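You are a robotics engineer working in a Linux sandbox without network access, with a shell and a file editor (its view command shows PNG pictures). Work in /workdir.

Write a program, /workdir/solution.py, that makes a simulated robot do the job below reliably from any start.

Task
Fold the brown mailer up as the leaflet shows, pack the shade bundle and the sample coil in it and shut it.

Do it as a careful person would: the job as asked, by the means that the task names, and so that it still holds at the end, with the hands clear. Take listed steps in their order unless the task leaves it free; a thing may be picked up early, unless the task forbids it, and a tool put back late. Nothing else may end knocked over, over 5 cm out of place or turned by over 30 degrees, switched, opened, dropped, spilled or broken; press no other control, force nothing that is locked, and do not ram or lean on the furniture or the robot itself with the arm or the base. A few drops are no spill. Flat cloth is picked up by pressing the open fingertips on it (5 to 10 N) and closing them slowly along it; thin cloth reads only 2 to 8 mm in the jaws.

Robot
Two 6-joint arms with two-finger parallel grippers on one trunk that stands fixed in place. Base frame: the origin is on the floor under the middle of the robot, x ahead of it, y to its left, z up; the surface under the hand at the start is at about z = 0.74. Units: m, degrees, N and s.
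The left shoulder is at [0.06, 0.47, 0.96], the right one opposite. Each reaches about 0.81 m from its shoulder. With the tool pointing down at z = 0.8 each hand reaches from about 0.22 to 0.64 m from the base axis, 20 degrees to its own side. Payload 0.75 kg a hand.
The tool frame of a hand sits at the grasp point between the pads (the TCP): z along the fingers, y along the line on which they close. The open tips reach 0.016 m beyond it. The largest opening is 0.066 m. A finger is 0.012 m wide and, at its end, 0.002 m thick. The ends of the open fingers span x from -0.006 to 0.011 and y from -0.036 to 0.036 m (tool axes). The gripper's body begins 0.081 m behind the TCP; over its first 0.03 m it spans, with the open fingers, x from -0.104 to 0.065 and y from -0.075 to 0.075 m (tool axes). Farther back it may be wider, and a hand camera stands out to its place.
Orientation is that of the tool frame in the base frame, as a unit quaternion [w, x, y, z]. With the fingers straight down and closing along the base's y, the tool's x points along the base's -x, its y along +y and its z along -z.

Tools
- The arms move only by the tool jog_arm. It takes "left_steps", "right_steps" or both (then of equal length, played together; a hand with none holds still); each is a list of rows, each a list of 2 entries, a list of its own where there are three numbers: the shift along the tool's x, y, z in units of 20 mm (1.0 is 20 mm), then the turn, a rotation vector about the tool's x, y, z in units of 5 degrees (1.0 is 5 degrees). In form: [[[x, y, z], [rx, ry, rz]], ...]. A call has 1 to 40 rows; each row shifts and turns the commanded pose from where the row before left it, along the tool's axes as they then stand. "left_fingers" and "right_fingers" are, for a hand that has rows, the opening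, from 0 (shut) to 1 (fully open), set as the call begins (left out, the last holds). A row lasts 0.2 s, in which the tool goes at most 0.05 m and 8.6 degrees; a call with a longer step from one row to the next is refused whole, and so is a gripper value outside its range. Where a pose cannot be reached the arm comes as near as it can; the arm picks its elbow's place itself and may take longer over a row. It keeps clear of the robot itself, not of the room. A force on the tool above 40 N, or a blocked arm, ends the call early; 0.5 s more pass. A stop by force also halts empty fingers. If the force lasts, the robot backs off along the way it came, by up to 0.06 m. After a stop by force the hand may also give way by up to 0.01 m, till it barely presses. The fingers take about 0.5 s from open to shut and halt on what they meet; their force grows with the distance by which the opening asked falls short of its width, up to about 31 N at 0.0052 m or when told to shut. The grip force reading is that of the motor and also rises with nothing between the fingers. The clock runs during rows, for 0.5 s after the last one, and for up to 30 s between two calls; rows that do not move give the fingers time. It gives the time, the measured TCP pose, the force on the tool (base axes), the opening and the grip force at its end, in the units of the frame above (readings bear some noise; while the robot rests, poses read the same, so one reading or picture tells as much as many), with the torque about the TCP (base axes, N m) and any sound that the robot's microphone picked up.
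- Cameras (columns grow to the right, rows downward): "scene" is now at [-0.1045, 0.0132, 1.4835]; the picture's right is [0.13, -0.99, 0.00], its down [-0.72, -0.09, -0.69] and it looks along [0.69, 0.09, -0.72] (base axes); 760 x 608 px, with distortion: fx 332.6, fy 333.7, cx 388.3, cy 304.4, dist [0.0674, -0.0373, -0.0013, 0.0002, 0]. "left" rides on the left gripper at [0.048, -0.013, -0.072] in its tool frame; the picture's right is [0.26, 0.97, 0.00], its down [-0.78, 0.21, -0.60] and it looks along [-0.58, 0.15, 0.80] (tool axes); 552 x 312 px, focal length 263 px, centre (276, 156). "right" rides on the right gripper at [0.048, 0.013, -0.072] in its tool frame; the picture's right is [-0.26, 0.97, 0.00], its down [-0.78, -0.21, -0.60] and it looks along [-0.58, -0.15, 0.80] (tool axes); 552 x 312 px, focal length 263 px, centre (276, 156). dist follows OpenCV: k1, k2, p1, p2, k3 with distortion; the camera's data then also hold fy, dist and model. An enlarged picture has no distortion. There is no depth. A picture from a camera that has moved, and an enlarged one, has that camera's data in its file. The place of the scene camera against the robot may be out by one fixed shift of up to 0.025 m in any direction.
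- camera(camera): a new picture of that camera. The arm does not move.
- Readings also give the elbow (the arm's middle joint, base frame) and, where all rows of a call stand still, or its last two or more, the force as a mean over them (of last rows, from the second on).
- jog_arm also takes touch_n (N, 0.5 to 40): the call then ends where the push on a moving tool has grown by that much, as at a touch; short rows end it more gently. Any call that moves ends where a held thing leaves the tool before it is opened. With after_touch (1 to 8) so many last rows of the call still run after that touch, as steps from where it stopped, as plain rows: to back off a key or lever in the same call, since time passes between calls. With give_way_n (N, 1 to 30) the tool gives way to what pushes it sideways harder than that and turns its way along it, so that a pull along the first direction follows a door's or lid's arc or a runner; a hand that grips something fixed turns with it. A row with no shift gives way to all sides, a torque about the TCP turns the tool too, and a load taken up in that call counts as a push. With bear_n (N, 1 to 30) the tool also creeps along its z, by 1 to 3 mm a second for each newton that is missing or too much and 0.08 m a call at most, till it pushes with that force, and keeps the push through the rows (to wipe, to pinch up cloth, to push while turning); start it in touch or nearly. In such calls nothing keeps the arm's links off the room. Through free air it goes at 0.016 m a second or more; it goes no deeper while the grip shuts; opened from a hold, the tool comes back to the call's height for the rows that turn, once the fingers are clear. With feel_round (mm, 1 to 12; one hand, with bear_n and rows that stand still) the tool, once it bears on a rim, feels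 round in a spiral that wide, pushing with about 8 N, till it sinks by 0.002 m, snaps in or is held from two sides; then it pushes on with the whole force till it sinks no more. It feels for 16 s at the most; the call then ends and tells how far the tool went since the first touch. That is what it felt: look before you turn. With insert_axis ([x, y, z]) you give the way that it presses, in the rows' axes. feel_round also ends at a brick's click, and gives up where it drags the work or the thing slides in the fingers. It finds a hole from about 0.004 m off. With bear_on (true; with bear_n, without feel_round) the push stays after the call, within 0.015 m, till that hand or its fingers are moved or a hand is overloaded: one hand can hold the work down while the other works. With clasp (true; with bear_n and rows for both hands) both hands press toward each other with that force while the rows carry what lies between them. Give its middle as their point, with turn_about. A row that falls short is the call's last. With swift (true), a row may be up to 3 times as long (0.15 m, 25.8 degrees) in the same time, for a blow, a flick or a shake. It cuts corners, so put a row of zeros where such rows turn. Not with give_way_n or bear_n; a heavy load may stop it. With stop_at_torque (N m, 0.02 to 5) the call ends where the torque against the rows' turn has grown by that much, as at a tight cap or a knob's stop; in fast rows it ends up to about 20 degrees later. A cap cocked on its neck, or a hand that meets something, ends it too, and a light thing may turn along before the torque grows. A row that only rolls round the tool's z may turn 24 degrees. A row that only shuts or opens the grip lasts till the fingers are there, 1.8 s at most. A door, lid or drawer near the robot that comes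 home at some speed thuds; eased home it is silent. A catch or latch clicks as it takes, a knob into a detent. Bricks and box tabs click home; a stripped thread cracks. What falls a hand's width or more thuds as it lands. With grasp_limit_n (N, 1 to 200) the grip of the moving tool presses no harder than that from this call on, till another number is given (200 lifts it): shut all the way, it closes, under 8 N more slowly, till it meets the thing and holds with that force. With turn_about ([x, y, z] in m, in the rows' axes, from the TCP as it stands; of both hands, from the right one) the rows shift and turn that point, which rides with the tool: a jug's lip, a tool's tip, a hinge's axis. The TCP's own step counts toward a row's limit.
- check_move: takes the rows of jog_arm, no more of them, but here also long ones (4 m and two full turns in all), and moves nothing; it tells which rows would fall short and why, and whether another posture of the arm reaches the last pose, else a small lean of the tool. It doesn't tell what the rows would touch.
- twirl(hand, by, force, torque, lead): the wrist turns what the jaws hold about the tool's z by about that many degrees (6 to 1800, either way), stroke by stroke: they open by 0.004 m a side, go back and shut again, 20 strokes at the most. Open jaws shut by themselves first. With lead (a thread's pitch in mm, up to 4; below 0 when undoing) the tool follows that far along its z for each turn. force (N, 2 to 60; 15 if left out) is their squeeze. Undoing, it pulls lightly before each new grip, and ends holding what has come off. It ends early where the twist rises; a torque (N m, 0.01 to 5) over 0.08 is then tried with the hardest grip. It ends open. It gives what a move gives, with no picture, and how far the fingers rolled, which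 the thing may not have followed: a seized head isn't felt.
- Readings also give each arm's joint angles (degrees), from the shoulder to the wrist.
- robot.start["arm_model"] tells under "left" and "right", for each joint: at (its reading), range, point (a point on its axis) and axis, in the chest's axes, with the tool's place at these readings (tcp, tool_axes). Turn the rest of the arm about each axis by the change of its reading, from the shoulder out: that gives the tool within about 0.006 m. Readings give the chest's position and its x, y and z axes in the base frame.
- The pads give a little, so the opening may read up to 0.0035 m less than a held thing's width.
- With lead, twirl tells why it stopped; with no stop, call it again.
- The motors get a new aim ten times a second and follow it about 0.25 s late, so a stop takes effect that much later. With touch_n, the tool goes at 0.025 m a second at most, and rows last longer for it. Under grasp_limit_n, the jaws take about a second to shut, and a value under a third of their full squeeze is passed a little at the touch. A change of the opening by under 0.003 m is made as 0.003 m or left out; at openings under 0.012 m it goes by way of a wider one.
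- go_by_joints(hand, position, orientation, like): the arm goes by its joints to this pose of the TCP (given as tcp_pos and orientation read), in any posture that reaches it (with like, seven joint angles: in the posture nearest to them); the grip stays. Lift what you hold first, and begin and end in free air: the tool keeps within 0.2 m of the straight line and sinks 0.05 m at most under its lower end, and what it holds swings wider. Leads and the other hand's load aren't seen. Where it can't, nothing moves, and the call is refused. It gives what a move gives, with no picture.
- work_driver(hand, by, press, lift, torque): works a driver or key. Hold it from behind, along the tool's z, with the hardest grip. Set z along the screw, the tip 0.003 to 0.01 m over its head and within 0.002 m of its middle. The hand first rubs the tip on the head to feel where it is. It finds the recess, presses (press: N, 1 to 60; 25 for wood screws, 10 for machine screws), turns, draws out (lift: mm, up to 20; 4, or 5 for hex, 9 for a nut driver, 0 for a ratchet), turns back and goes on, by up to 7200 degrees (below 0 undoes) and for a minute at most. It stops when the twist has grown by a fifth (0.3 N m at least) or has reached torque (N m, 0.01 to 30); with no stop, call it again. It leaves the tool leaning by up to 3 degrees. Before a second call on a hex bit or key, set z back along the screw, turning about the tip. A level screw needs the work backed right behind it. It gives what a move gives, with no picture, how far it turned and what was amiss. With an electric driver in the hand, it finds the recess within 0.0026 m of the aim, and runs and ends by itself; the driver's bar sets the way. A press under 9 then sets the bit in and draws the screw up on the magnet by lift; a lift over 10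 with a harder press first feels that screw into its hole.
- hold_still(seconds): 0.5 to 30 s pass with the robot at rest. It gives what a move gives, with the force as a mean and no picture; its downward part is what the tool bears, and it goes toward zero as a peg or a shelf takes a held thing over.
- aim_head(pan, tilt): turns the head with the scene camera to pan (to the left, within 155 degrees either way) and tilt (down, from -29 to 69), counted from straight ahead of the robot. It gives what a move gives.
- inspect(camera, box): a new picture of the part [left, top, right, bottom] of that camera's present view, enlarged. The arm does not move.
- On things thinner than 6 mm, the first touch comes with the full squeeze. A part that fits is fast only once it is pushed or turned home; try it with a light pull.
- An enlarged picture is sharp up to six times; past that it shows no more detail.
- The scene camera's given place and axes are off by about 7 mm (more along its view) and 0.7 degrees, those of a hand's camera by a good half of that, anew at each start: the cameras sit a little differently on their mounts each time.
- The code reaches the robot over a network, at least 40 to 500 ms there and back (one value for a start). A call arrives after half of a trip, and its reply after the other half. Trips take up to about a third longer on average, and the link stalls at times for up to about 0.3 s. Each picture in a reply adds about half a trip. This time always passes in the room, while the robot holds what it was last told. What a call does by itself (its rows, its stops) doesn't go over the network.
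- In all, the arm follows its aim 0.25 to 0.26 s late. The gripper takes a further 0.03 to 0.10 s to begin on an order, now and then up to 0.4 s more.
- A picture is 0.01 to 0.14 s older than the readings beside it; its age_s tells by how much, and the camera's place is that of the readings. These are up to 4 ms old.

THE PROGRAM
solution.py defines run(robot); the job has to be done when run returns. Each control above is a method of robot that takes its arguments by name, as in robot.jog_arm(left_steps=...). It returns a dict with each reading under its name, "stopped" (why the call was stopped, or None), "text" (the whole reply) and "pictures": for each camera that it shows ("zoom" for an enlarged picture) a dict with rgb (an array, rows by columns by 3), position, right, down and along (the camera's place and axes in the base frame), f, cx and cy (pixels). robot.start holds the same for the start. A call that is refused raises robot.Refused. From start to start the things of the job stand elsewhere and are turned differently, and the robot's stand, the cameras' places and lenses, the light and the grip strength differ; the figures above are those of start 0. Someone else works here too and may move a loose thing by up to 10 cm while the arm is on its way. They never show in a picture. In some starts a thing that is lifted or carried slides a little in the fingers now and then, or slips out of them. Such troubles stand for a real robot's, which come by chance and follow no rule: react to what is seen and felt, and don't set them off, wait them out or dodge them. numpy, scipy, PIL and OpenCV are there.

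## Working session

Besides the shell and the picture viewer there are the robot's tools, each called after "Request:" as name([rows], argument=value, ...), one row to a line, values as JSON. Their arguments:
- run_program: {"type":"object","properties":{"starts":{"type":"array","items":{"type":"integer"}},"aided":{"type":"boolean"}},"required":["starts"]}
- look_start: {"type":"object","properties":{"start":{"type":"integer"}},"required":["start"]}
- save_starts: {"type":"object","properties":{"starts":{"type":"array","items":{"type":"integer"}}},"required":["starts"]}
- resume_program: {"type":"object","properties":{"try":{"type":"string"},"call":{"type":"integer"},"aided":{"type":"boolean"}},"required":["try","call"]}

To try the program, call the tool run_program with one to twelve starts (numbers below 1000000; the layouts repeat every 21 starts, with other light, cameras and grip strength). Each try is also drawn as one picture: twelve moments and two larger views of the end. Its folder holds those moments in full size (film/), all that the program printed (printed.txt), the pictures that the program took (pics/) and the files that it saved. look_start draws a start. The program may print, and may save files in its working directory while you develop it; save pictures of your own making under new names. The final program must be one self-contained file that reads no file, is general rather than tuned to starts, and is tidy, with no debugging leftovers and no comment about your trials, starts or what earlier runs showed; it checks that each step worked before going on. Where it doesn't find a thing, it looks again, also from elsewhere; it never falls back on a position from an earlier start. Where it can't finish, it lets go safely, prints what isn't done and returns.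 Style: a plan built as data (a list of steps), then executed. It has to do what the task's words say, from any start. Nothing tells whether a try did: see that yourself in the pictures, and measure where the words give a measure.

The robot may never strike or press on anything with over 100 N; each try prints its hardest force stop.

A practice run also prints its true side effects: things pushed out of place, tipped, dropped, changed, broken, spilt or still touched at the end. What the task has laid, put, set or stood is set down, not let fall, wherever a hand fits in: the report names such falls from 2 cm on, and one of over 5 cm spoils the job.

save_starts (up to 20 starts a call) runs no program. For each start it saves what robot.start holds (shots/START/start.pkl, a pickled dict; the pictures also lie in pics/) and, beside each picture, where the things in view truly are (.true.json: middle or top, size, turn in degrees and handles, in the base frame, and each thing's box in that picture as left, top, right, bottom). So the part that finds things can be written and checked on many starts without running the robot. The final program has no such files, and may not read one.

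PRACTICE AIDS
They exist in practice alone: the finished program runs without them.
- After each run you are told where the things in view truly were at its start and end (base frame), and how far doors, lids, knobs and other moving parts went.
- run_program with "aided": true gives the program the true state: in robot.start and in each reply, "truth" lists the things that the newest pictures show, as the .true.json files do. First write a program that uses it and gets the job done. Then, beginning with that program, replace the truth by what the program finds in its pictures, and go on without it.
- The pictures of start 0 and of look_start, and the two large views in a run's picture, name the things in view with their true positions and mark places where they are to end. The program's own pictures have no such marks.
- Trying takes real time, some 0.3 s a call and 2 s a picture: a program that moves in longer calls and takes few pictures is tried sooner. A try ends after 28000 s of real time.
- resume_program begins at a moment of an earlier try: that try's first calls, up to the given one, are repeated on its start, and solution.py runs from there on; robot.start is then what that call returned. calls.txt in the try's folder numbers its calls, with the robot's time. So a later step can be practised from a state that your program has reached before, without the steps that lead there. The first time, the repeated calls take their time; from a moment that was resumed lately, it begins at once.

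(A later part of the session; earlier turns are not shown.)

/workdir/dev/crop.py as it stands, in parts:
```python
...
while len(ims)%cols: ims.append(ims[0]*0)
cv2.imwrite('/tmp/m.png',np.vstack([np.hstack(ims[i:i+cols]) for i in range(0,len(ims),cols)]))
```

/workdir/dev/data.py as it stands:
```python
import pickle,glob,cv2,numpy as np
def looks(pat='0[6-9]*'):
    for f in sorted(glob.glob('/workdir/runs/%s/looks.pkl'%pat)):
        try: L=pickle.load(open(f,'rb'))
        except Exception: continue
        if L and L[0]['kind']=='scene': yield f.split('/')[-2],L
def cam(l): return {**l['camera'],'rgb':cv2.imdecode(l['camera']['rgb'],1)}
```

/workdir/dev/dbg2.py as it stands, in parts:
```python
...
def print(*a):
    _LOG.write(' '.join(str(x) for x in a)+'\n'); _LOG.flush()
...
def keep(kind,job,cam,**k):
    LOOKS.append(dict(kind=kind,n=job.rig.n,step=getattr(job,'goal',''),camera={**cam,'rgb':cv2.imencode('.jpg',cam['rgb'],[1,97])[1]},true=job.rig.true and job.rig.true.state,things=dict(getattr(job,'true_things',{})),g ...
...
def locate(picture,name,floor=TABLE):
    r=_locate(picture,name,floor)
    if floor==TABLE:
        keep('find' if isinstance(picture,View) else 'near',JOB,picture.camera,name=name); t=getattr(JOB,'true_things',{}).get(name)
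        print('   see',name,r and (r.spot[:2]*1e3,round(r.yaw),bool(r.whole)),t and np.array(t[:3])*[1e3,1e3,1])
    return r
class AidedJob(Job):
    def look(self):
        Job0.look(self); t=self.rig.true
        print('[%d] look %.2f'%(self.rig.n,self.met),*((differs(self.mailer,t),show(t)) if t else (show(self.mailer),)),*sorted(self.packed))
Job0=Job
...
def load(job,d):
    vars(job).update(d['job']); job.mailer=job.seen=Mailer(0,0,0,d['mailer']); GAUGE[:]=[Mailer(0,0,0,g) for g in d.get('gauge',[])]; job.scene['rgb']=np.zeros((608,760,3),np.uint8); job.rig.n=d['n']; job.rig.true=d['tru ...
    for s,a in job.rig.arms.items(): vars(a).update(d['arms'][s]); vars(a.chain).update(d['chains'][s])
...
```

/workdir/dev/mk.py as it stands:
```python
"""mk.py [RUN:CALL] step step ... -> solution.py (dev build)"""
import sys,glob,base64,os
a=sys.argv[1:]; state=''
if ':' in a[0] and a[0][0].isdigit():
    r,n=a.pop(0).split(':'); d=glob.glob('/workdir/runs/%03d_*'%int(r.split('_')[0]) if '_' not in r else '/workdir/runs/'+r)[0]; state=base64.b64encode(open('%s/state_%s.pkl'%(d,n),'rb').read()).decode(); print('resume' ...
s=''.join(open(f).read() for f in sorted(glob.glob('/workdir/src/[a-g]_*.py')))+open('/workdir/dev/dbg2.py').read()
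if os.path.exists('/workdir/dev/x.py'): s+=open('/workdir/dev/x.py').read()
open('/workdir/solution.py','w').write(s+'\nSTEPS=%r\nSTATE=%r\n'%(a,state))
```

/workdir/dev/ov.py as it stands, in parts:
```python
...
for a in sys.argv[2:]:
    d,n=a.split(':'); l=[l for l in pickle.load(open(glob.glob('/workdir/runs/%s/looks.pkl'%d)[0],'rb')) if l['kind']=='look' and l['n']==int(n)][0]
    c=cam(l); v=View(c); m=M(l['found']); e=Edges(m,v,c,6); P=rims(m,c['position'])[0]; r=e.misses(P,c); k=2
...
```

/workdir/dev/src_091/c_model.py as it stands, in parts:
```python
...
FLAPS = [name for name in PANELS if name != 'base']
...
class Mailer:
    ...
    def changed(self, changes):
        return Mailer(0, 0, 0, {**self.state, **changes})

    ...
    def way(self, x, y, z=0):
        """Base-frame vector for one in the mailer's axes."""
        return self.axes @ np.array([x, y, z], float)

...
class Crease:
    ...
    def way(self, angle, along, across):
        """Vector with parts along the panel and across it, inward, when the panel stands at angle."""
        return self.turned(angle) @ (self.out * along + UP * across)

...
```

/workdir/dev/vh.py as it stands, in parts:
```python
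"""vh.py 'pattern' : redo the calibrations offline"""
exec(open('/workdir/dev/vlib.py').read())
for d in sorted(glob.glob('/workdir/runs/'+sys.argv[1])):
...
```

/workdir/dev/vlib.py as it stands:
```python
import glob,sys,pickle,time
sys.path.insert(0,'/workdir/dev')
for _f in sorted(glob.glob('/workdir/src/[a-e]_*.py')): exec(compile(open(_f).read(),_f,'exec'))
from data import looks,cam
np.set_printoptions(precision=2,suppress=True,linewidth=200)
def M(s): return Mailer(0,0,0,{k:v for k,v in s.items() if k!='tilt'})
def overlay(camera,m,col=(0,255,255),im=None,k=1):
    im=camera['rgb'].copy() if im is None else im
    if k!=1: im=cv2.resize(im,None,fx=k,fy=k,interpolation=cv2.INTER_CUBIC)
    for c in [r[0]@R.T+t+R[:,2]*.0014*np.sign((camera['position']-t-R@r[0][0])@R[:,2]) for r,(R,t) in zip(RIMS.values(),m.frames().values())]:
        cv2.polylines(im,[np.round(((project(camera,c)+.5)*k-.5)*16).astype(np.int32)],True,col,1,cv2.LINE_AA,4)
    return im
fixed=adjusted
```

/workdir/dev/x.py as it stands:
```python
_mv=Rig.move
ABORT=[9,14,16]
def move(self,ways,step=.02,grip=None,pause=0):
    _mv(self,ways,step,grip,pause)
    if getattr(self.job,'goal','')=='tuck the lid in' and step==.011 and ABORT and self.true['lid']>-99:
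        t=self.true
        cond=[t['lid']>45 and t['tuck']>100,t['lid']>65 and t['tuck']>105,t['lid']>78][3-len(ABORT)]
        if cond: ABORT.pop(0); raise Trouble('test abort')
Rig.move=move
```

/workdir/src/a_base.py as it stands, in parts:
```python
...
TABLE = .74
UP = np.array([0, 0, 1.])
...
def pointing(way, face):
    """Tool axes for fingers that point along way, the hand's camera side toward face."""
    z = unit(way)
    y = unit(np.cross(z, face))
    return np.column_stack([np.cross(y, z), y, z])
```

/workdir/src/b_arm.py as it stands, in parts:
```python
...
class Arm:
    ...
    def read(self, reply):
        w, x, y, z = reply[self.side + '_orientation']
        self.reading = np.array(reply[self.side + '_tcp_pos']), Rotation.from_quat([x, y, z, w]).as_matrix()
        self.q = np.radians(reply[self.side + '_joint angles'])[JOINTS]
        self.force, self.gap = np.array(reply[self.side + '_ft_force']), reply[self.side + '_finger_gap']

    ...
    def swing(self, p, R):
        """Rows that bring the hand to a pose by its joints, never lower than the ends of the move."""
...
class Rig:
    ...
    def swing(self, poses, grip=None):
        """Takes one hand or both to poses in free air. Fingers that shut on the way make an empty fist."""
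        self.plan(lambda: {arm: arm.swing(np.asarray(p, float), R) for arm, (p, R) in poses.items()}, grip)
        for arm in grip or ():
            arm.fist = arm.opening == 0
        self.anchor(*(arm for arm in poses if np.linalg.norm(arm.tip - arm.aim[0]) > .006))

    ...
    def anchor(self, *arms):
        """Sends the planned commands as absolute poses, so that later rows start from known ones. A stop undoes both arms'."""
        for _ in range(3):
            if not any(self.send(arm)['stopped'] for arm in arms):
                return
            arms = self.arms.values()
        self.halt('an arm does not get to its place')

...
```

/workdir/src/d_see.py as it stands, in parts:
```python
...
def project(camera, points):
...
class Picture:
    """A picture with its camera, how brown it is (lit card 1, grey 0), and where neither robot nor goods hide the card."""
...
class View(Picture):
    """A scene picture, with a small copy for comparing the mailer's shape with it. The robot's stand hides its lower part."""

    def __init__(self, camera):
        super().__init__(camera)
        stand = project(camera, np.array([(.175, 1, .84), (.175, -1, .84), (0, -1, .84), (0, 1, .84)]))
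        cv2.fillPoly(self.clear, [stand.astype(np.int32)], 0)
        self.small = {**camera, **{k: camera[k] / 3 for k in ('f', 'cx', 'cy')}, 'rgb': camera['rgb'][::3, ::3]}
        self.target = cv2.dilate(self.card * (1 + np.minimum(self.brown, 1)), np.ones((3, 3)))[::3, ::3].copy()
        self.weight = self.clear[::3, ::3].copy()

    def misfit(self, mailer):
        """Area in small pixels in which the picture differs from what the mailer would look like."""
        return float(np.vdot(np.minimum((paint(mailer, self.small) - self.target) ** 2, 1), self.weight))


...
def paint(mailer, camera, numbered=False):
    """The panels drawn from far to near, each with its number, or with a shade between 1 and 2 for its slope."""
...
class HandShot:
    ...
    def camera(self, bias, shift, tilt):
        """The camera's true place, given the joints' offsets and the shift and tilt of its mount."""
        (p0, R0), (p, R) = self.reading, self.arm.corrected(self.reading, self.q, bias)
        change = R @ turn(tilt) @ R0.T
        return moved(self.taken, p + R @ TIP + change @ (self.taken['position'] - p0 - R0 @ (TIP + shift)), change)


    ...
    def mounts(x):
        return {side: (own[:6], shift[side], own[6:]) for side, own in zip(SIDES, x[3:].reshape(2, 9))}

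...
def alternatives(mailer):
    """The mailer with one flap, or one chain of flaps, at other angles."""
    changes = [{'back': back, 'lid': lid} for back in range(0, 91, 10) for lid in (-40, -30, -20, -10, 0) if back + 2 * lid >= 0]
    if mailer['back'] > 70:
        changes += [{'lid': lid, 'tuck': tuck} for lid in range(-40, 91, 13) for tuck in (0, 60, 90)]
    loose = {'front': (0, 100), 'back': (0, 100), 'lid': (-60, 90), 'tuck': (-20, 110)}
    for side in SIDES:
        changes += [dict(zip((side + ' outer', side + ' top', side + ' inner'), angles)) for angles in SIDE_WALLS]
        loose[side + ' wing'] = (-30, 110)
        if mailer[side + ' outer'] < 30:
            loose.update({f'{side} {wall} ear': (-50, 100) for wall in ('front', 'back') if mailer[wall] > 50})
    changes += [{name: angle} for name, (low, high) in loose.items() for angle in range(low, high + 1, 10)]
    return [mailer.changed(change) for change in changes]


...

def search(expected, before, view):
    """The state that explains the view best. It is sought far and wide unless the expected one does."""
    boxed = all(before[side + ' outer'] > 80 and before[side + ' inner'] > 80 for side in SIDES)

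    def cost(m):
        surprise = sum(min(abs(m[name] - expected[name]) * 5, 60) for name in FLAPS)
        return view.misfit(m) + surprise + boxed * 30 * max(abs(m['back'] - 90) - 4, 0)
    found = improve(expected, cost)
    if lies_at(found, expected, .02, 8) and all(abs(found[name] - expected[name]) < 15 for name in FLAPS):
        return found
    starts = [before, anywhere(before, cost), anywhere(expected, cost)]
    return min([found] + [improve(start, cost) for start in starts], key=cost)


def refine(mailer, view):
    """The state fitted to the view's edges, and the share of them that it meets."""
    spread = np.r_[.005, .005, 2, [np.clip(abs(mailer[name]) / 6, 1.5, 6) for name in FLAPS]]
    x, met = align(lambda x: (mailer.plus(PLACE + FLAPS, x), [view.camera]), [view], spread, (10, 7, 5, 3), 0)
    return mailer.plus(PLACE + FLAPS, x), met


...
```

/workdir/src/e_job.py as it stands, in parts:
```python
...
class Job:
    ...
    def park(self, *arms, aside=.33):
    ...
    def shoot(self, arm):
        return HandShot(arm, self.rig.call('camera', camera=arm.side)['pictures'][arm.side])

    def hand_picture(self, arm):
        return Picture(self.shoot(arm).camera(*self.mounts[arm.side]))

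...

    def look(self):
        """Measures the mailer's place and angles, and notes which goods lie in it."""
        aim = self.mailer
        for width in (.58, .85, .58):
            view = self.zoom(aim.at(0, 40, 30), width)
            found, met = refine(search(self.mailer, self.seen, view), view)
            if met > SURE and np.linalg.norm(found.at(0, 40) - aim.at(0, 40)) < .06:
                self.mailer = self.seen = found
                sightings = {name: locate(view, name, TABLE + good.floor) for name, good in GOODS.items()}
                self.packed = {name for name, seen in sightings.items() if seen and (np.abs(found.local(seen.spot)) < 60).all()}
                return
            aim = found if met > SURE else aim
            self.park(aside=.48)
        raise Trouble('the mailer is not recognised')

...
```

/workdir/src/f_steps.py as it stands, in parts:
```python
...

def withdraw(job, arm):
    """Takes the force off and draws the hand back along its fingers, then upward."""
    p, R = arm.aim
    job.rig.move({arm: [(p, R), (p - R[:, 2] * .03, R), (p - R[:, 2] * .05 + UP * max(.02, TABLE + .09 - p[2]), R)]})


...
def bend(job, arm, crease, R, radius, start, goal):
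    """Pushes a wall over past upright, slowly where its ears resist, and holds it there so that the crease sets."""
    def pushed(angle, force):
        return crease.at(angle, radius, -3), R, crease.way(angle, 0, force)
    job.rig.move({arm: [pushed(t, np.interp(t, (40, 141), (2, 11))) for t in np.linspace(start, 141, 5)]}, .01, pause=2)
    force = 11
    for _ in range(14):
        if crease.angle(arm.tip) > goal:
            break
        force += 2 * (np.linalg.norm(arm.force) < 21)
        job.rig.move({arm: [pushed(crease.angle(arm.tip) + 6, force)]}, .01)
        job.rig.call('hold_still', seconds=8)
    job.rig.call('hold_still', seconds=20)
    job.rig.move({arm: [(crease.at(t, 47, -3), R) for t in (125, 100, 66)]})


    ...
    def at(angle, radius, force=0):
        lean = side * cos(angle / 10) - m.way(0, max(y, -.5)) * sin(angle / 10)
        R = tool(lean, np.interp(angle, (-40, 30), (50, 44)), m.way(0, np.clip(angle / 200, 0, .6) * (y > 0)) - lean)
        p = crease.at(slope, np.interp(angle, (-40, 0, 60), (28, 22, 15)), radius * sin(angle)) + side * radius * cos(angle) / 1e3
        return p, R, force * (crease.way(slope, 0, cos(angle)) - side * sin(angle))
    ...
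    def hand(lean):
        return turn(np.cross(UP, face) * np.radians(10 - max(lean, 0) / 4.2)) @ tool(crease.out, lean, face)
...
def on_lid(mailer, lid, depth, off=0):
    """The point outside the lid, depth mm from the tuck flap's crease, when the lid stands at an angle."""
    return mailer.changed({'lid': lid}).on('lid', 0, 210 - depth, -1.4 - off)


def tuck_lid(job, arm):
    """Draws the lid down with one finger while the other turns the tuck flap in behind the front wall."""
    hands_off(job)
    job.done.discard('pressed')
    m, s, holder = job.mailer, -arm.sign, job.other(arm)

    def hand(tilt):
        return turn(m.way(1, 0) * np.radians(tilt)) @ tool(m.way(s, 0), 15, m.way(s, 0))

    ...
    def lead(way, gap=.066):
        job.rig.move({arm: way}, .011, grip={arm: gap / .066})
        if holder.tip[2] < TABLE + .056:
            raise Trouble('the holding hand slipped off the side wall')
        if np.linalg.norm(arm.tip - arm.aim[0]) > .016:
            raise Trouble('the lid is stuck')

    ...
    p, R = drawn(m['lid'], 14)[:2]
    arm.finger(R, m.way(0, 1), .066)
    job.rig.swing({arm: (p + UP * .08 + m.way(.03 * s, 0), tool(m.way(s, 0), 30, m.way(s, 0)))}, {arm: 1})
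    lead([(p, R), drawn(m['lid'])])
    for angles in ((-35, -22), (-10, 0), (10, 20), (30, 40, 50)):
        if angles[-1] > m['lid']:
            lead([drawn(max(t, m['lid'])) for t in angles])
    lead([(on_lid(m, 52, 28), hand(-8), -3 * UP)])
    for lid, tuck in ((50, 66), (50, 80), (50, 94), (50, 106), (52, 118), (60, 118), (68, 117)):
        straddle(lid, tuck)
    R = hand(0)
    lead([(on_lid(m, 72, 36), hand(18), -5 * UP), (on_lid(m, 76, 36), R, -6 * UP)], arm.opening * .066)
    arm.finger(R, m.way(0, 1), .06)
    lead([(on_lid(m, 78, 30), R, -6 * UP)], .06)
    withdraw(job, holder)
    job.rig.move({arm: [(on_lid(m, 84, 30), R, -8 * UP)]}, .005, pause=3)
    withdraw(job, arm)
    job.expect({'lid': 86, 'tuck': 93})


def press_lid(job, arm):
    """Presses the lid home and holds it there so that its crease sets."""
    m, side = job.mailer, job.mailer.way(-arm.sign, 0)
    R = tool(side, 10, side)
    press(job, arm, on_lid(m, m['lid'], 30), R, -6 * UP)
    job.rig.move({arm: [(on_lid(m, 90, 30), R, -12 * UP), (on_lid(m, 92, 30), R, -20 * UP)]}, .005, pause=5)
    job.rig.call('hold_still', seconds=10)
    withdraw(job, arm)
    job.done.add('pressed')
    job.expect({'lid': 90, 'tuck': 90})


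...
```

Request:
resume_program(try="runs/098_start102", call=388, aided=true)

```text
start 102: the program ran to its end; ended at 1253 s after 96 calls; force stops 0; side effects: none; picture: runs/101_start102/film.png
truly, at the start (base frame, m): brown mailer middle [0.365, -0.017, 0.741], turned 138.0 degrees; shade bundle middle [0.504, -0.343, 0.748], turned 154.0 degrees; brown mailer inside top [0.363, -0.02, 0.743], turned 138.0 degrees; sample coil middle [0.425, 0.289, 0.749], turned 170.0 degrees; brown mailer left back ear middle [0.396, -0.151, 0.741], turned to 0.0 degrees (shut 90.0, open 0.0); brown mailer left lid wing middle [0.335, -0.206, 0.741], turned to 0.0 degrees (shut 90.0, open 0.0); brown mailer right front ear middle [0.335, 0.117, 0.741], turned to -0.0 degrees (shut 90.0, open 0.0); brown mailer front wall middle [0.419, 0.043, 0.741], turned to 0.0 degrees (shut 90.0, open 0.0); brown mailer left outer wall middle [0.457, -0.099, 0.741], turned to -0.0 degrees (shut 90.0, open 0.0); brown mailer back wall middle [0.311, -0.077, 0.741], turned to -0.0 degrees (shut 90.0, open 0.0); brown mailer lid middle [0.258, -0.137, 0.741], turned to -0.0 degrees (shut 90.0, open 0.0); brown mailer left wall top middle [0.481, -0.121, 0.741], turned to -0.0 degrees (shut 90.0, open 0.0); brown mailer left inner wall middle [0.505, -0.142, 0.741], turned to -0.0 degrees (shut 90.0, open 0.0); brown mailer right outer wall middle [0.274, 0.065, 0.741], turned to -0.0 degrees (shut 90.0, open 0.0); brown mailer right wall top middle [0.249, 0.087, 0.741], turned to -0.0 degrees (shut 90.0, open 0.0); brown mailer tuck flap middle [0.208, -0.193, 0.741], turned to -0.0 degrees (shut 90.0, open 0.0)
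truly, at the end (base frame, m): brown mailer middle [0.365, 0.012, 0.741], turned -100.0 degrees; brown mailer left wall top middle [0.381, 0.101, 0.801], turned to 87.1 degrees (shut 90.0, open 0.0); brown mailer left front ear middle [0.352, 0.106, 0.77], turned to 89.4 degrees (shut 90.0, open 0.0); brown mailer right wall top middle [0.35, -0.077, 0.8], turned to 92.9 degrees (shut 90.0, open 0.0); brown mailer left outer wall middle [0.382, 0.104, 0.771], turned to 89.5 degrees (shut 90.0, open 0.0); brown mailer left inner wall middle [0.38, 0.097, 0.772], turned to 92.2 degrees (shut 90.0, open 0.0); brown mailer left lid wing middle [0.38, 0.089, 0.777], turned to 100.1 degrees (shut 90.0, open 0.0); brown mailer right outer wall middle [0.349, -0.08, 0.771], turned to 89.5 degrees (shut 90.0, open 0.0); brown mailer right inner wall middle [0.35, -0.073, 0.771], turned to 86.4 degrees (shut 90.0, open 0.0); brown mailer right front ear middle [0.321, -0.072, 0.77], turned to 89.4 degrees (shut 90.0, open 0.0); brown mailer right lid wing middle [0.353, -0.066, 0.777], turned to 99.2 degrees (shut 90.0, open 0.0); brown mailer lid middle [0.366, 0.012, 0.798], turned to 91.4 degrees (shut 90.0, open 0.0); brown mailer front wall middle [0.314, 0.021, 0.771], turned to 89.2 degrees (shut 90.0, open 0.0); brown mailer tuck flap middle [0.317, 0.02, 0.77], turned to 88.1 degrees (shut 90.0, open 0.0); brown mailer back wall middle [0.415, 0.003, 0.771], turned to 91.2 degrees (shut 90.0, open 0.0)
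truly, parts that move: brown mailer left back ear turns from 90 (shut) to 0 (open) degrees: 0 at the start, 0 to 0 on the way, 0 at the end; brown mailer left lid wing turns from 90 (shut) to 0 (open) degrees: 0 at the start, 0 to 100.6 on the way, 100.1 at the end; brown mailer right front ear turns from 90 (shut) to 0 (open) degrees: -0 at the start, -0 to 89.5 on the way, 89.4 at the end; brown mailer front wall turns from 90 (shut) to 0 (open) degrees: 0 at the start, 0 to 89.6 on the way, 89.2 at the end; brown mailer left outer wall turns from 90 (shut) to 0 (open) degrees: -0 at the start, -0 to 89.5 on the way, 89.5 at the end; brown mailer back wall turns from 90 (shut) to 0 (open) degrees: -0 at the start, -0 to 91.3 on the way, 91.2 at the end; brown mailer lid turns from 90 (shut) to 0 (open) degrees: -0 at the start, -45.1 to 91.5 on the way, 91.4 at the end; brown mailer left wall top turns from 90 (shut) to 0 (open) degrees: -0 at the start, -0 to 88.3 on the way, 87.1 at the end
```

```bash
cd /workdir; d=$(ls -d runs/101_* | head -1); sed -e 's/Lfe.*Li=[0-9]*//; s/Rfe.*Ri=[0-9]*//' $d/log.txt | tail -n +18 | grep -A6 -E "abort|look" | cut -c1-170
```

```text
Could not tuck the lid in: test abort
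~[406] l [ 0 2 101] e[ 1 -2 -1] F[-1 -1 -2] r [89 17 62] e[ 1 -2 0] F[ 0 2 12] M(360,-3,-90.3) F=89 B=91 Lid=49 T=100  Lw=100  Rw=100
~[407] l [-13 -8 165] e[ 0 0 -4] F[ 1 0 -3] r [89 17 62] e[ 1 -2 0] F[ 0 1 12] M(360,-3,-90.3) F=89 B=91 Lid=20 T=68  Lw=100  Rw=99
~[409] r [89 20 64] e[1 1 2] F[-1 1 -2] M(360,-3,-90.3) F=89 B=91 Lid=20 T=68  Lw=100  Rw=99
~[410] r [124 19 126] e[ 3 -1 -1] F[-3 4 -2] M(360,-3,-90.3) F=89 B=91 Lid=20 T=68  Lw=100  Rw=99
~[412] l [-333 -32 231] e[0 0 1] F[2 4 0] r [328 -28 229] e[ 1 0 -1] F[0 3 0] M(360,-3,-90.3) F=89 B=91 Lid=20 T=68  Lw=100  Rw=99
[413] look 0.80 e(-0.2 0.8 0.4) B~88 Lid~26 M(360,-3,-90.3) F=89 B=91 Lid=20 T=68  Lw=100  Rw=99 bundle coil
== 413 tuck the lid in
~[414] r [ 90 19 163] e[ 2 -1 1] F[ 2 -3 1] M(360,-3,-90.3) F=89 B=91 Lid=20 T=68  Lw=100  Rw=99
~[415] r [88 18 62] e[-1 -1 0] F[ 0 3 12] M(360,-3,-90.3) F=89 B=91 Lid=20 T=68  Lw=100  Rw=99
~[416] l [-31 35 226] e[ 0 1 -1] F[-3 -3 -1] r [88 18 62] e[-1 -2 0] F[ 0 2 12] M(360,-3,-90.3) F=90 B=91 Lid=20 T=68  Lw=100  Rw=99
~[417] l [ 2 17 140] e[ 3 -5 -1] F[7 5 0] r [88 18 62] e[-1 -2 0] F[ 0 2 12] M(360,-3,-90.3) F=90 B=91 Lid=28 T=72  Lw=100  Rw=99
~[418] l [ 1 -10 121] e[ 2 -1 1] F[0 1 3] r [88 18 62] e[-1 -2 0] F[ 0 2 11] M(360,-3,-90.3) F=90 B=91 Lid=45 T=68  Lw=100  Rw=99
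--
Could not tuck the lid in: test abort
~[427] l [ 3 -8 88] e[ 2 -4 0] F[ 1 0 -2] r [88 17 62] e[ 0 -1 0] F[ 0 2 12] M(362,-2,-91.3) F=90 B=90 Lid=60 T=108  Lw=100  Rw=99
~[428] l [-10 -20 146] e[-1 1 -1] F[ 4 2 -3] r [89 18 62] e[-5 -7 0] F[-2 2 12] M(351,2,-88.3) F=90 B=91 Lid=29 T=68  Lw=100  Rw=99
~[430] r [91 22 63] e[ 0 -1 1] F[ 1 -1 -3] M(352,-1,-87.3) F=90 B=91 Lid=28 T=68  Lw=100  Rw=99
~[431] r [125 21 127] e[0 0 0] F[-3 4 -2] M(352,-1,-87.3) F=90 B=91 Lid=28 T=68  Lw=100  Rw=99
~[433] l [-308 -88 230] e[0 0 0] F[1 4 1] r [345 15 229] e[ 1 0 -1] F[-1 4 0] M(369,12,-98.9) F=90 B=91 Lid=20 T=66  Lw=100  Rw=99
[434] look 0.80 e(0.6 0.5 0.3) B~88 Lid~25 M(369,12,-98.9) F=90 B=91 Lid=20 T=66  Lw=100  Rw=99 bundle coil
== 434 tuck the lid in
~[435] r [ 88 18 162] e[-1 -2 0] F[ 4 -4 1] M(369,12,-99.3) F=90 B=91 Lid=20 T=66  Lw=100  Rw=99
~[436] r [88 18 62] e[-1 -2 0] F[-2 1 11] M(369,12,-99.3) F=90 B=91 Lid=20 T=66  Lw=100  Rw=99
~[437] l [-31 34 226] e[-1 0 -1] F[-4 -5 -1] r [88 18 62] e[-1 -2 0] F[-1 1 11] M(369,12,-99.3) F=90 B=90 Lid=20 T=66  Lw=100  Rw=99
~[438] l [ 3 17 139] e[ 3 -4 -3] F[5 6 0] r [88 18 62] e[-1 -2 0] F[-2 1 11] M(369,12,-99.3) F=90 B=90 Lid=30 T=71  Lw=100  Rw=99
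~[439] l [ 2 -12 120] e[ 1 -2 0] F[-1 0 2] r [88 18 62] e[-1 -2 0] F[-2 1 11] M(369,12,-99.3) F=90 B=91 Lid=47 T=68  Lw=100  Rw=99
--
Could not tuck the lid in: test abort
~[450] l [ 0 -15 78] e[0 0 0] F[ 1 1 -4] r [88 17 62] e[ 0 -2 0] F[ 0 1 11] M(371,11,-100.3) F=90 B=91 Lid=78 T=99  Lw=100  Rw=99
~[451] l [-11 -16 146] e[ 1 0 -1] F[ 1 -1 -3] r [88 17 62] e[ 0 -2 0] F[ 0 0 11] M(371,11,-100.3) F=90 B=91 Lid=78 T=99  Lw=100  Rw=99
~[453] r [88 19 63] e[0 0 1] F[ 0 0 -2] M(371,11,-100.3) F=90 B=91 Lid=78 T=99  Lw=100  Rw=99
~[454] r [121 20 127] e[ 0 0 -1] F[-4 3 -2] M(371,11,-100.3) F=90 B=91 Lid=78 T=99  Lw=100  Rw=99
~[456] l [-307 -97 229] e[ 0 0 -1] F[1 4 1] r [343 19 229] e[ 0 -1 -1] F[-2 2 0] M(371,11,-100.1) F=90 B=91 Lid=78 T=99  Lw=100  Rw=99
[457] look 0.79 e(1.3 0.3 0.1) Lid~46 T~62 M(371,11,-100.1) F=90 B=91 Lid=78 T=99  Lw=100  Rw=99
== 457 tuck the lid in
~[458] r [ 88 16 162] e[-2 -2 0] F[ 4 -4 1] M(371,11,-100.3) F=90 B=91 Lid=78 T=99  Lw=100  Rw=99
~[459] r [89 15 62] e[-1 -4 0] F[ 0 0 12] M(371,11,-100.3 t1) F=90 B=91 Lid=78 T=99  Lw=100  Rw=99
~[460] l [-29 -7 210] e[0 0 0] F[-3 -3 0] r [89 15 62] e[-1 -4 0] F[ 0 0 10] M(371,11,-100.3) F=90 B=91 Lid=78 T=99  Lw=100  Rw=99
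~[461] l [ 3 -20 121] e[ 2 -4 2] F[4 5 0] r [89 15 62] e[-1 -4 0] F[-1 1 11] M(371,11,-100.3) F=90 B=91 Lid=78 T=99  Lw=100  Rw=99
~[462] l [ 3 -25 114] e[ 1 -5 0] F[-1 0 1] r [89 15 62] e[-1 -4 0] F[ 0 0 11] M(371,11,-100.3) F=90 B=91 Lid=78 T=99  Lw=100  Rw=99
--
[477] look 0.79 e(1.1 0.3 0.4)  M(371,11,-100.4) F=89 B=91 Lid=92 T=88  Lw=100  Rw=99
== 477 press the lid shut
~[478] l [ 0 -19 158] e[-1 1 0] F[-6 -5 -1] M(371,11,-100.3) F=89 B=91 Lid=92 T=88  Lw=100  Rw=99
~[479] l [ 1 -18 60] e[0 2 2] F[ 3 3 10] M(371,11,-100.3) F=89 B=91 Lid=92 T=88  Lw=100  Rw=99
~[480] l [ 1 -18 60] e[0 2 3] F[ 5 5 17] M(371,11,-100.3) F=89 B=91 Lid=92 T=88  Lw=100  Rw=99
~[482] l [ -7 -20 139] e[ 0 -1 -1] F[ 1 1 -3] M(370,11,-100.3) F=89 B=91 Lid=91 T=88  Lw=100  Rw=99
~[483] l [-305 -98 230] e[ 1 -1 0] F[1 5 2] M(370,11,-100.4) F=89 B=91 Lid=91 T=88  Lw=100  Rw=99
[484] look 0.82 e(0.7 0.9 0.3)  M(370,11,-100.4) F=89 B=91 Lid=91 T=88  Lw=100  Rw=99
The mailer is folded, packed and shut.
```

```bash
cd /workdir; export OMP_NUM_THREADS=1; cat > /tmp/a.py <<'E'
exec(open('/workdir/dev/vlib.py').read())
L=[l for l in pickle.load(open('/workdir/runs/%s/looks.pkl'%sys.argv[1],'rb')) if l['kind']=='look']
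l=[l for l in L if l['n']==int(sys.argv[2])][0]
v=View(cam(l)); t=M(l['true']); s=search(M(l['guess']),M(l['before']),v); b,q=refine(s,v)
print(refine(t,v)[1],q,v.misfit(t),v.misfit(refine(t,v)[0]),v.misfit(s),v.misfit(b),{k:(round(b[k]),round(t[k])) for k in FLAPS})
for lid in range(-40,95,10): print(lid,[round(v.misfit(s.changed({'lid':lid,'tuck':k}))) for k in (0,45,62,75,90,105)])
uv=project(v.camera,t.at(0,0,60)).astype(int); u0,v0=uv[0]-200,uv[1]-200
c=lambda im:im[v0:v0+330,u0:u0+400]
g=lambda a:np.dstack([cv2.resize((a*120).astype(np.uint8),None,fx=3,fy=3,interpolation=0)]*3)
rows=[np.hstack([c(overlay(v.camera,t)),c(overlay(v.camera,b)),c(v.camera['rgb'])]),np.hstack([c(g(paint(t,v.small))),c(g(paint(b,v.small))),c(g(v.target*v.weight+.4*(1-v.weight)))])]
cv2.imwrite('/tmp/m.png',np.vstack(rows)[...,::-1])
E
cp /tmp/a.py dev/why.py; python3 dev/why.py 101_start102 457
```

```text
0.8345864661654135 0.7482993197278912 2371.59814453125 2335.66650390625 2490.595947265625 2480.126953125 {'front': (88, 90), 'back': (93, 91), 'lid': (47, 78), 'tuck': (63, 99), 'left front ear': (91, 89), 'left back ear': (94, 89), 'left wing': (96, 100), 'left outer': (88, 90), 'left top': (90, 87), 'left inner': (91, 92), 'right front ear': (91, 89), 'right back ear': (93, 89), 'right wing': (93, 99), 'right outer': (90, 90), 'right top': (89, 93), 'right inner': (90, 86)}
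-40 [6791, 6863, 6541, 6105, 5978, 5979]
-30 [6868, 6641, 6087, 5895, 5895, 5897]
-20 [6947, 6113, 5687, 5686, 5689, 5645]
-10 [6796, 5384, 5325, 5327, 5328, 5326]
0 [6092, 4872, 4878, 4879, 4878, 4876]
10 [5226, 4325, 4334, 4296, 4265, 4238]
20 [4203, 3684, 3594, 3554, 3541, 3529]
30 [3087, 2897, 2886, 2834, 2793, 2786]
40 [2550, 2512, 2504, 2497, 2496, 2497]
50 [2500, 2489, 2493, 2492, 2488, 2477]
60 [2483, 2640, 2660, 2628, 2526, 2433]
70 [2612, 2854, 2817, 2760, 2512, 2412]
80 [2901, 3257, 3103, 2759, 2451, 2371]
90 [3393, 3498, 3170, 2749, 2475, 2472]
```

View /tmp/m.png

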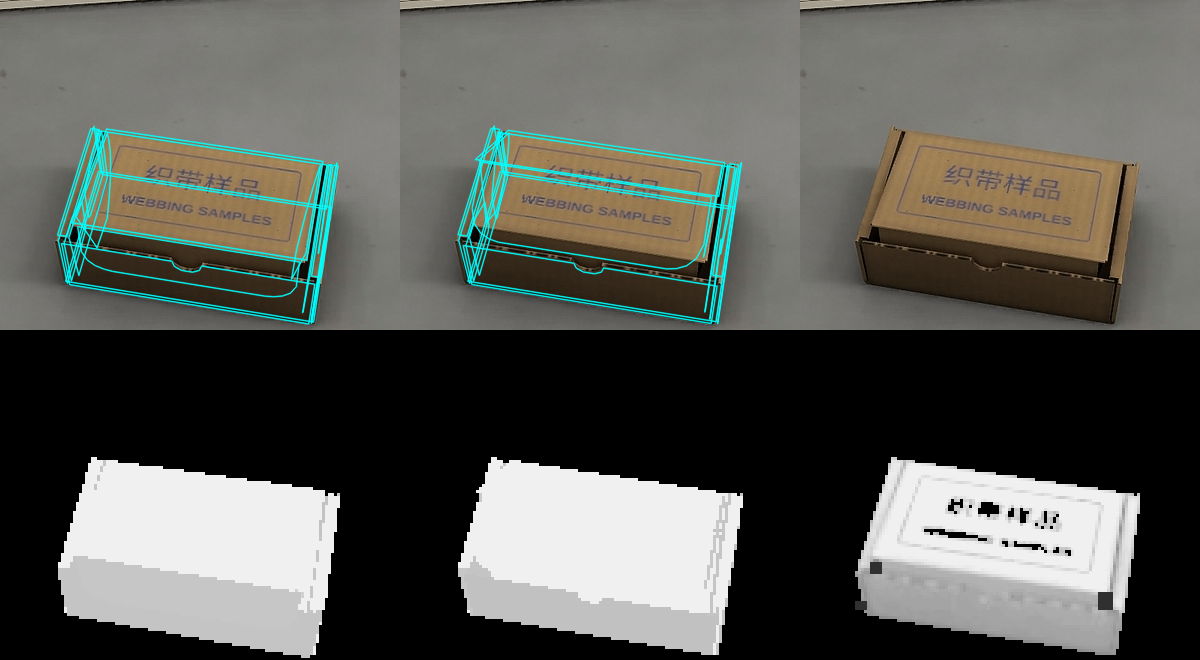

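```bash
cd /workdir; python3 - <<'E'
p='src/f_steps.py'; s=open(p).read()
s=s.replace('''def withdraw(job, arm):
    """Takes the force off and draws the hand back along its fingers, then upward."""
    p, R = arm.aim
    job.rig.move({arm: [(p, R), (p - R[:, 2] * .03, R), (p - R[:, 2] * .05 + UP * max(.02, TABLE + .09 - p[2]), R)]})
''','''def withdraw(job, arm, height=.09):
    """Takes the force off and draws the hand back along its fingers, then upward."""
    p, R = arm.aim
    job.rig.move({arm: [(p, R), (p - R[:, 2] * .03, R), (p - R[:, 2] * .05 + UP * max(.02, TABLE + height - p[2]), R)]})
''')
s=s.replace('''pause=2)
            withdraw(job, arm)
        job.rig.anchor(arm)''','''pause=2)
            withdraw(job, arm, .15)
        job.rig.anchor(arm)''')
open(p,'w').write(s)
p='src/d_see.py'; s=open(p).read()
s=s.replace('''for tuck in (0, 60, 90)]
''','''for tuck in (0, 65)]
        changes += [{'lid': lid, 'tuck': 156 - .73 * lid} for lid in (72, 78, 84, 90)]
''')
open(p,'w').write(s)
s=open('src/f_steps.py').read()
a=s.index('def tuck_lid'); b=s.index('def press_lid')
bad=s[a:b].replace('def tuck_lid','def bad_lid').replace('((50, 66), (50, 80), (50, 94), (50, 106), (52, 118), (60, 118), (68, 117))','()').replace("lead([(on_lid(m, 72, 36), hand(18), -5 * UP), (on_lid(m, 76, 36), R, -6 * UP)], arm.opening * .066)","lead([(on_lid(m, 62, 10), hand(-15), -3 * UP),(on_lid(m, 76, 10), hand(-15), -3 * UP)])").replace("lead([(on_lid(m, 78, 30), R, -6 * UP)], .06)","").replace("on_lid(m, 84, 30), R,","on_lid(m, 84, 10), hand(-15),")
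open('dev/x.py','w').write(bad+'''
_tl=tuck_lid; FIRST=[1]
def tuck_lid(job,arm): (bad_lid if FIRST and FIRST.pop() else _tl)(job,arm)
''')
E
python3 dev/mk.py 098_start102:388 plan
```

```text
resume runs/098_start102 388
```

Request:
resume_program(try="runs/098_start102", call=388, aided=true)

```text
start 102: the program ran to its end; ended at 1085 s after 26 calls; force stops 0; side effects: none; picture: runs/102_start102/film.png
truly, at the start (base frame, m): brown mailer middle [0.365, -0.017, 0.741], turned 138.0 degrees; shade bundle middle [0.504, -0.343, 0.748], turned 154.0 degrees; brown mailer inside top [0.363, -0.02, 0.743], turned 138.0 degrees; sample coil middle [0.425, 0.289, 0.749], turned 170.0 degrees; brown mailer left back ear middle [0.396, -0.151, 0.741], turned to 0.0 degrees (shut 90.0, open 0.0); brown mailer left lid wing middle [0.335, -0.206, 0.741], turned to 0.0 degrees (shut 90.0, open 0.0); brown mailer right front ear middle [0.335, 0.117, 0.741], turned to -0.0 degrees (shut 90.0, open 0.0); brown mailer front wall middle [0.419, 0.043, 0.741], turned to 0.0 degrees (shut 90.0, open 0.0); brown mailer left outer wall middle [0.457, -0.099, 0.741], turned to -0.0 degrees (shut 90.0, open 0.0); brown mailer back wall middle [0.311, -0.077, 0.741], turned to -0.0 degrees (shut 90.0, open 0.0); brown mailer lid middle [0.258, -0.137, 0.741], turned to -0.0 degrees (shut 90.0, open 0.0); brown mailer left wall top middle [0.481, -0.121, 0.741], turned to -0.0 degrees (shut 90.0, open 0.0); brown mailer left inner wall middle [0.505, -0.142, 0.741], turned to -0.0 degrees (shut 90.0, open 0.0); brown mailer right outer wall middle [0.274, 0.065, 0.741], turned to -0.0 degrees (shut 90.0, open 0.0); brown mailer right wall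 top middle [0.249, 0.087, 0.741], turned to -0.0 degrees (shut 90.0, open 0.0); brown mailer tuck flap middle [0.208, -0.193, 0.741], turned to -0.0 degrees (shut 90.0, open 0.0)
truly, at the end (base frame, m): brown mailer middle [0.346, 0.004, 0.741], turned -89.0 degrees; brown mailer left wall top middle [0.344, 0.094, 0.801], turned to 88.3 degrees (shut 90.0, open 0.0); brown mailer left lid wing middle [0.341, 0.082, 0.812], turned to 100.2 degrees (shut 90.0, open 0.0); brown mailer right wall top middle [0.347, -0.086, 0.801], turned to 88.6 degrees (shut 90.0, open 0.0); brown mailer right lid wing middle [0.344, -0.075, 0.812], turned to 99.4 degrees (shut 90.0, open 0.0); brown mailer left outer wall middle [0.344, 0.097, 0.771], turned to 89.5 degrees (shut 90.0, open 0.0); brown mailer left front ear middle [0.315, 0.093, 0.769], turned to 89.5 degrees (shut 90.0, open 0.0); brown mailer left inner wall middle [0.344, 0.09, 0.772], turned to 91.0 degrees (shut 90.0, open 0.0); brown mailer right outer wall middle [0.348, -0.09, 0.771], turned to 89.5 degrees (shut 90.0, open 0.0); brown mailer right inner wall middle [0.347, -0.082, 0.772], turned to 90.7 degrees (shut 90.0, open 0.0); brown mailer tuck flap middle [0.29, 0.003, 0.851], turned to 51.7 degrees (shut 90.0, open 0.0); brown mailer lid middle [0.355, 0.004, 0.829], turned to 53.5 degrees (shut 90.0, open 0.0); brown mailer front wall middle [0.295, 0.003, 0.771], turned to 90.9 degrees (shut 90.0, open 0.0); brown mailer back wall middle [0.397, 0.005, 0.771], turned to 91.2 degrees (shut 90.0, open 0.0)
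truly, parts that move: brown mailer left back ear turns from 90 (shut) to 0 (open) degrees: 0 at the start, 0 to 0 on the way, 0 at the end; brown mailer left lid wing turns from 90 (shut) to 0 (open) degrees: 0 at the start, 0 to 100.6 on the way, 100.2 at the end; brown mailer right front ear turns from 90 (shut) to 0 (open) degrees: -0 at the start, -0 to 89.5 on the way, 89.5 at the end; brown mailer front wall turns from 90 (shut) to 0 (open) degrees: 0 at the start, 0 to 91.3 on the way, 90.9 at the end; brown mailer left outer wall turns from 90 (shut) to 0 (open) degrees: -0 at the start, -0 to 89.5 on the way, 89.5 at the end; brown mailer back wall turns from 90 (shut) to 0 (open) degrees: -0 at the start, -0 to 91.3 on the way, 91.2 at the end; brown mailer lid turns from 90 (shut) to 0 (open) degrees: -0 at the start, -45.1 to 87 on the way, 53.5 at the end; brown mailer left wall top turns from 90 (shut) to 0 (open) degrees: -0 at the start, -0 to 88.3 on the way, 88.3 at the end
```

```bash
cd /workdir; d=$(ls -d runs/102_* | head -1); sed -e 's/Lfe.*Li=[0-9]*//; s/Rfe.*Ri=[0-9]*//' $d/log.txt | tail -n +12  | cut -c1-170
```

```text
~[399] l [ -2 23 140] e[-1 1 -3] F[6 6 0] r [89 17 62] e[ 1 -3 0] F[ 1 1 12] M(360,-3,-90.3) F=89 B=91 Lid=18 T=62  Lw=100  Rw=100
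~[400] l [ -1 -13 116] e[ 0 2 -1] F[0 1 4] r [89 17 62] e[ 1 -3 0] F[ 0 0 12] M(360,-3,-90.3) F=89 B=91 Lid=49 T=62  Lw=100  Rw=100
~[401] l [ 1 -4 104] e[1 0 0] F[-5 -5 3] r [89 17 62] e[ 1 -3 0] F[ 1 0 11] M(360,-3,-90.3) F=89 B=91 Lid=51 T=62  Lw=100  Rw=100
~[402] l [ -4 -27 81] e[-3 8 -2] F[0 3 4] r [88 16 62] e[ 0 -3 0] F[ 0 1 12] M(360,-3,-90.3) F=89 B=91 Lid=76 T=62  Lw=100  Rw=100
~[403] l [ -3 -31 80] e[-2 5 -3] F[1 2 3] r [123 18 127] e[ 1 -2 0] F[-3 4 -2] M(358,-3,-89.3) F=89 B=91 Lid=77 T=62  Lw=100  Rw=100
~[404] l [ -3 -32 69] e[-3 2 -1] F[-2 0 9] M(357,-2,-89.7) F=91 B=91 Lid=85 T=55  Lw=100  Rw=99
~[405] l [-11 -20 134] e[ 1 -1 -3] F[ 0 0 -3] M(355,-1,-89.3) F=91 B=91 Lid=48 T=55  Lw=100  Rw=99
~[406] l [-329 -19 227] e[ 2 3 -3] F[2 4 0] r [331 -30 230] e[ 2 -1 0] F[-2 5 -1] M(355,-1,-89.4) F=91 B=91 Lid=48 T=55  Lw=100  Rw=99
[407] look 0.78 e(0.3 -0.1 0.2) Lid~84 T~93 M(355,-1,-89.4) F=91 B=91 Lid=48 T=55  Lw=100  Rw=99
== 407 press the lid shut
~[408] l [ 0 -18 165] e[ 0 2 -2] F[-7 -4 0] M(355,-1,-89.3) F=91 B=91 Lid=48 T=55  Lw=100  Rw=99
~[409] l [ 3 -20 67] e[ 3 0 -1] F[2 0 7] M(356,-1,-89.3) F=91 B=91 Lid=85 T=55  Lw=100  Rw=99
~[410] l [ 3 -20 65] e[2 0 7] F[ 1 0 24] M(356,-1,-89.3) F=91 B=91 Lid=87 T=38  Lw=100  Rw=99
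~[412] l [ -4 -15 137] e[ 1 1 -2] F[ 0 -1 -3] M(351,3,-89.3) F=91 B=91 Lid=54 T=52  Lw=100  Rw=99
~[413] l [-326 -14 229] e[ 1 2 -1] F[2 4 1] M(351,3,-89.0) F=91 B=91 Lid=54 T=52  Lw=100  Rw=99
[414] look 0.72 e(-0.2 0.2 0.1) Lid~97 T~90 M(351,3,-89.0) F=91 B=91 Lid=54 T=52  Lw=100  Rw=99
The mailer is folded, packed and shut.
```

```bash
cd /workdir; python3 - <<'E'
p='src/d_see.py'; s=open(p).read()
s=s.replace('''    """A scene picture, with a small copy for comparing the mailer's shape with it. The robot's stand hides its lower part."""

    def __init__(self, camera):
        super().__init__(camera)
        stand = project(camera, np.array([(.175, 1, .84), (.175, -1, .84), (0, -1, .84), (0, 1, .84)]))
        cv2.fillPoly(self.clear, [stand.astype(np.int32)], 0)
''','''    """A picture with a small copy for comparing the mailer's shape with it. The robot's stand hides part of the head's view."""

    def __init__(self, camera, from_head=True):
        super().__init__(camera)
        if from_head:
            stand = project(camera, np.array([(.175, 1, .84), (.175, -1, .84), (0, -1, .84), (0, 1, .84)]))
            cv2.fillPoly(self.clear, [stand.astype(np.int32)], 0)
''')
s=s.replace('''def search(expected, before, view):
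    """The state that explains the view best. It is sought far and wide unless the expected one does."""''','''def search(expected, before, *views):
    """The state that explains the views best. It is sought far and wide unless the expected one does."""''')
s=s.replace("return view.misfit(m) + surprise +","return sum(view.misfit(m) for view in views) + surprise +")
open(p,'w').write(s)
p='src/e_job.py'; s=open(p).read()
s=s.replace("return Picture(self.shoot(arm).camera(*self.mounts[arm.side]))","return View(self.shoot(arm).camera(*self.mounts[arm.side]), from_head=False)")
s=s.replace('''    def look(self):
        """Measures the mailer's place and angles, and notes which goods lie in it."""
        aim = self.mailer
''','''    def side_view(self):
        """From the head a half-open lid looks like a shut one; from the side it does not."""
        m, arm = self.mailer, self.left
        self.rig.swing({arm: (m.at(-190, -10, 135), pointing(m.way(1, 0, -.15), UP))}, {arm: 1})
        view = self.hand_picture(arm)
        self.park()
        return view

    def look(self):
        """Measures the mailer's place and angles, and notes which goods lie in it."""
        aim, others = self.mailer, [self.side_view()] if self.mailer['lid'] > 35 else []
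''')
s=s.replace("search(self.mailer, self.seen, view), view)","search(self.mailer, self.seen, view, *others), view)")
open(p,'w').write(s)
p='dev/dbg2.py'; s=open(p).read()
s=s.replace("keep('find' if isinstance(picture,View) else 'near'","keep('find' if picture.light.shape[0]>400 else 'near'")
s=s.replace("class AidedJob(Job):\n","class AidedJob(Job):\n    def side_view(self):\n        v=Job0.side_view(self); keep('side',self,v.camera); return v\n")
open(p,'w').write(s)
E
python3 dev/mk.py 098_start102:388 plan
```

```text
resume runs/098_start102 388
```

Request:
resume_program(try="runs/098_start102", call=388, aided=true)

```text
start 102: the program ran to its end; ended at 1346 s after 120 calls; force stops 0; side effects: none; picture: runs/103_start102/film.png
truly, at the start (base frame, m): brown mailer middle [0.365, -0.017, 0.741], turned 138.0 degrees; shade bundle middle [0.504, -0.343, 0.748], turned 154.0 degrees; brown mailer inside top [0.363, -0.02, 0.743], turned 138.0 degrees; sample coil middle [0.425, 0.289, 0.749], turned 170.0 degrees; brown mailer left back ear middle [0.396, -0.151, 0.741], turned to 0.0 degrees (shut 90.0, open 0.0); brown mailer left lid wing middle [0.335, -0.206, 0.741], turned to 0.0 degrees (shut 90.0, open 0.0); brown mailer right front ear middle [0.335, 0.117, 0.741], turned to -0.0 degrees (shut 90.0, open 0.0); brown mailer front wall middle [0.419, 0.043, 0.741], turned to 0.0 degrees (shut 90.0, open 0.0); brown mailer left outer wall middle [0.457, -0.099, 0.741], turned to -0.0 degrees (shut 90.0, open 0.0); brown mailer back wall middle [0.311, -0.077, 0.741], turned to -0.0 degrees (shut 90.0, open 0.0); brown mailer lid middle [0.258, -0.137, 0.741], turned to -0.0 degrees (shut 90.0, open 0.0);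 brown mailer left wall top middle [0.481, -0.121, 0.741], turned to -0.0 degrees (shut 90.0, open 0.0); brown mailer left inner wall middle [0.505, -0.142, 0.741], turned to -0.0 degrees (shut 90.0, open 0.0); brown mailer right outer wall middle [0.274, 0.065, 0.741], turned to -0.0 degrees (shut 90.0, open 0.0); brown mailer right wall top middle [0.249, 0.087, 0.741], turned to -0.0 degrees (shut 90.0, open 0.0); brown mailer tuck flap middle [0.208, -0.193, 0.741], turned to -0.0 degrees (shut 90.0, open 0.0)
truly, at the end (base frame, m): brown mailer middle [0.347, 0.012, 0.741], turned -106.0 degrees; brown mailer left wall top middle [0.372, 0.099, 0.801], turned to 84.8 degrees (shut 90.0, open 0.0); brown mailer left lid wing middle [0.366, 0.088, 0.813], turned to 100.1 degrees (shut 90.0, open 0.0); brown mailer right wall top middle [0.323, -0.075, 0.8], turned to 94.6 degrees (shut 90.0, open 0.0); brown mailer left outer wall middle [0.373, 0.102, 0.771], turned to 89.6 degrees (shut 90.0, open 0.0); brown mailer right lid wing middle [0.323, -0.063, 0.813], turned to 99.2 degrees (shut 90.0, open 0.0); brown mailer right outer wall middle [0.322, -0.078, 0.771], turned to 89.6 degrees (shut 90.0, open 0.0); brown mailer tuck flap middle [0.295, 0.027, 0.852], turned to 54.5 degrees (shut 90.0, open 0.0); brown mailer right inner wall middle [0.324, -0.071, 0.771], turned to 84.7 degrees (shut 90.0, open 0.0); brown mailer right front ear middle [0.295, -0.067, 0.769], turned to 89.5 degrees (shut 90.0, open 0.0); brown mailer lid middle [0.357, 0.009, 0.83], turned to 52.3 degrees (shut 90.0, open 0.0); brown mailer front wall middle [0.298, 0.026, 0.771], turned to 90.9 degrees (shut 90.0, open 0.0); brown mailer back wall middle [0.396, -0.002, 0.771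], turned to 91.2 degrees (shut 90.0, open 0.0)
truly, parts that move: brown mailer left back ear turns from 90 (shut) to 0 (open) degrees: 0 at the start, 0 to 0 on the way, 0 at the end; brown mailer left lid wing turns from 90 (shut) to 0 (open) degrees: 0 at the start, 0 to 100.6 on the way, 100.1 at the end; brown mailer right front ear turns from 90 (shut) to 0 (open) degrees: -0 at the start, -0 to 89.9 on the way, 89.5 at the end; brown mailer front wall turns from 90 (shut) to 0 (open) degrees: 0 at the start, 0 to 91.3 on the way, 90.9 at the end; brown mailer left outer wall turns from 90 (shut) to 0 (open) degrees: -0 at the start, -0 to 89.6 on the way, 89.6 at the end; brown mailer back wall turns from 90 (shut) to 0 (open) degrees: -0 at the start, -0 to 91.3 on the way, 91.2 at the end; brown mailer lid turns from 90 (shut) to 0 (open) degrees: -0 at the start, -45.1 to 86.1 on the way, 52.3 at the end; brown mailer left wall top turns from 90 (shut) to 0 (open) degrees: -0 at the start, -0 to 88.3 on the way, 84.8 at the end
```

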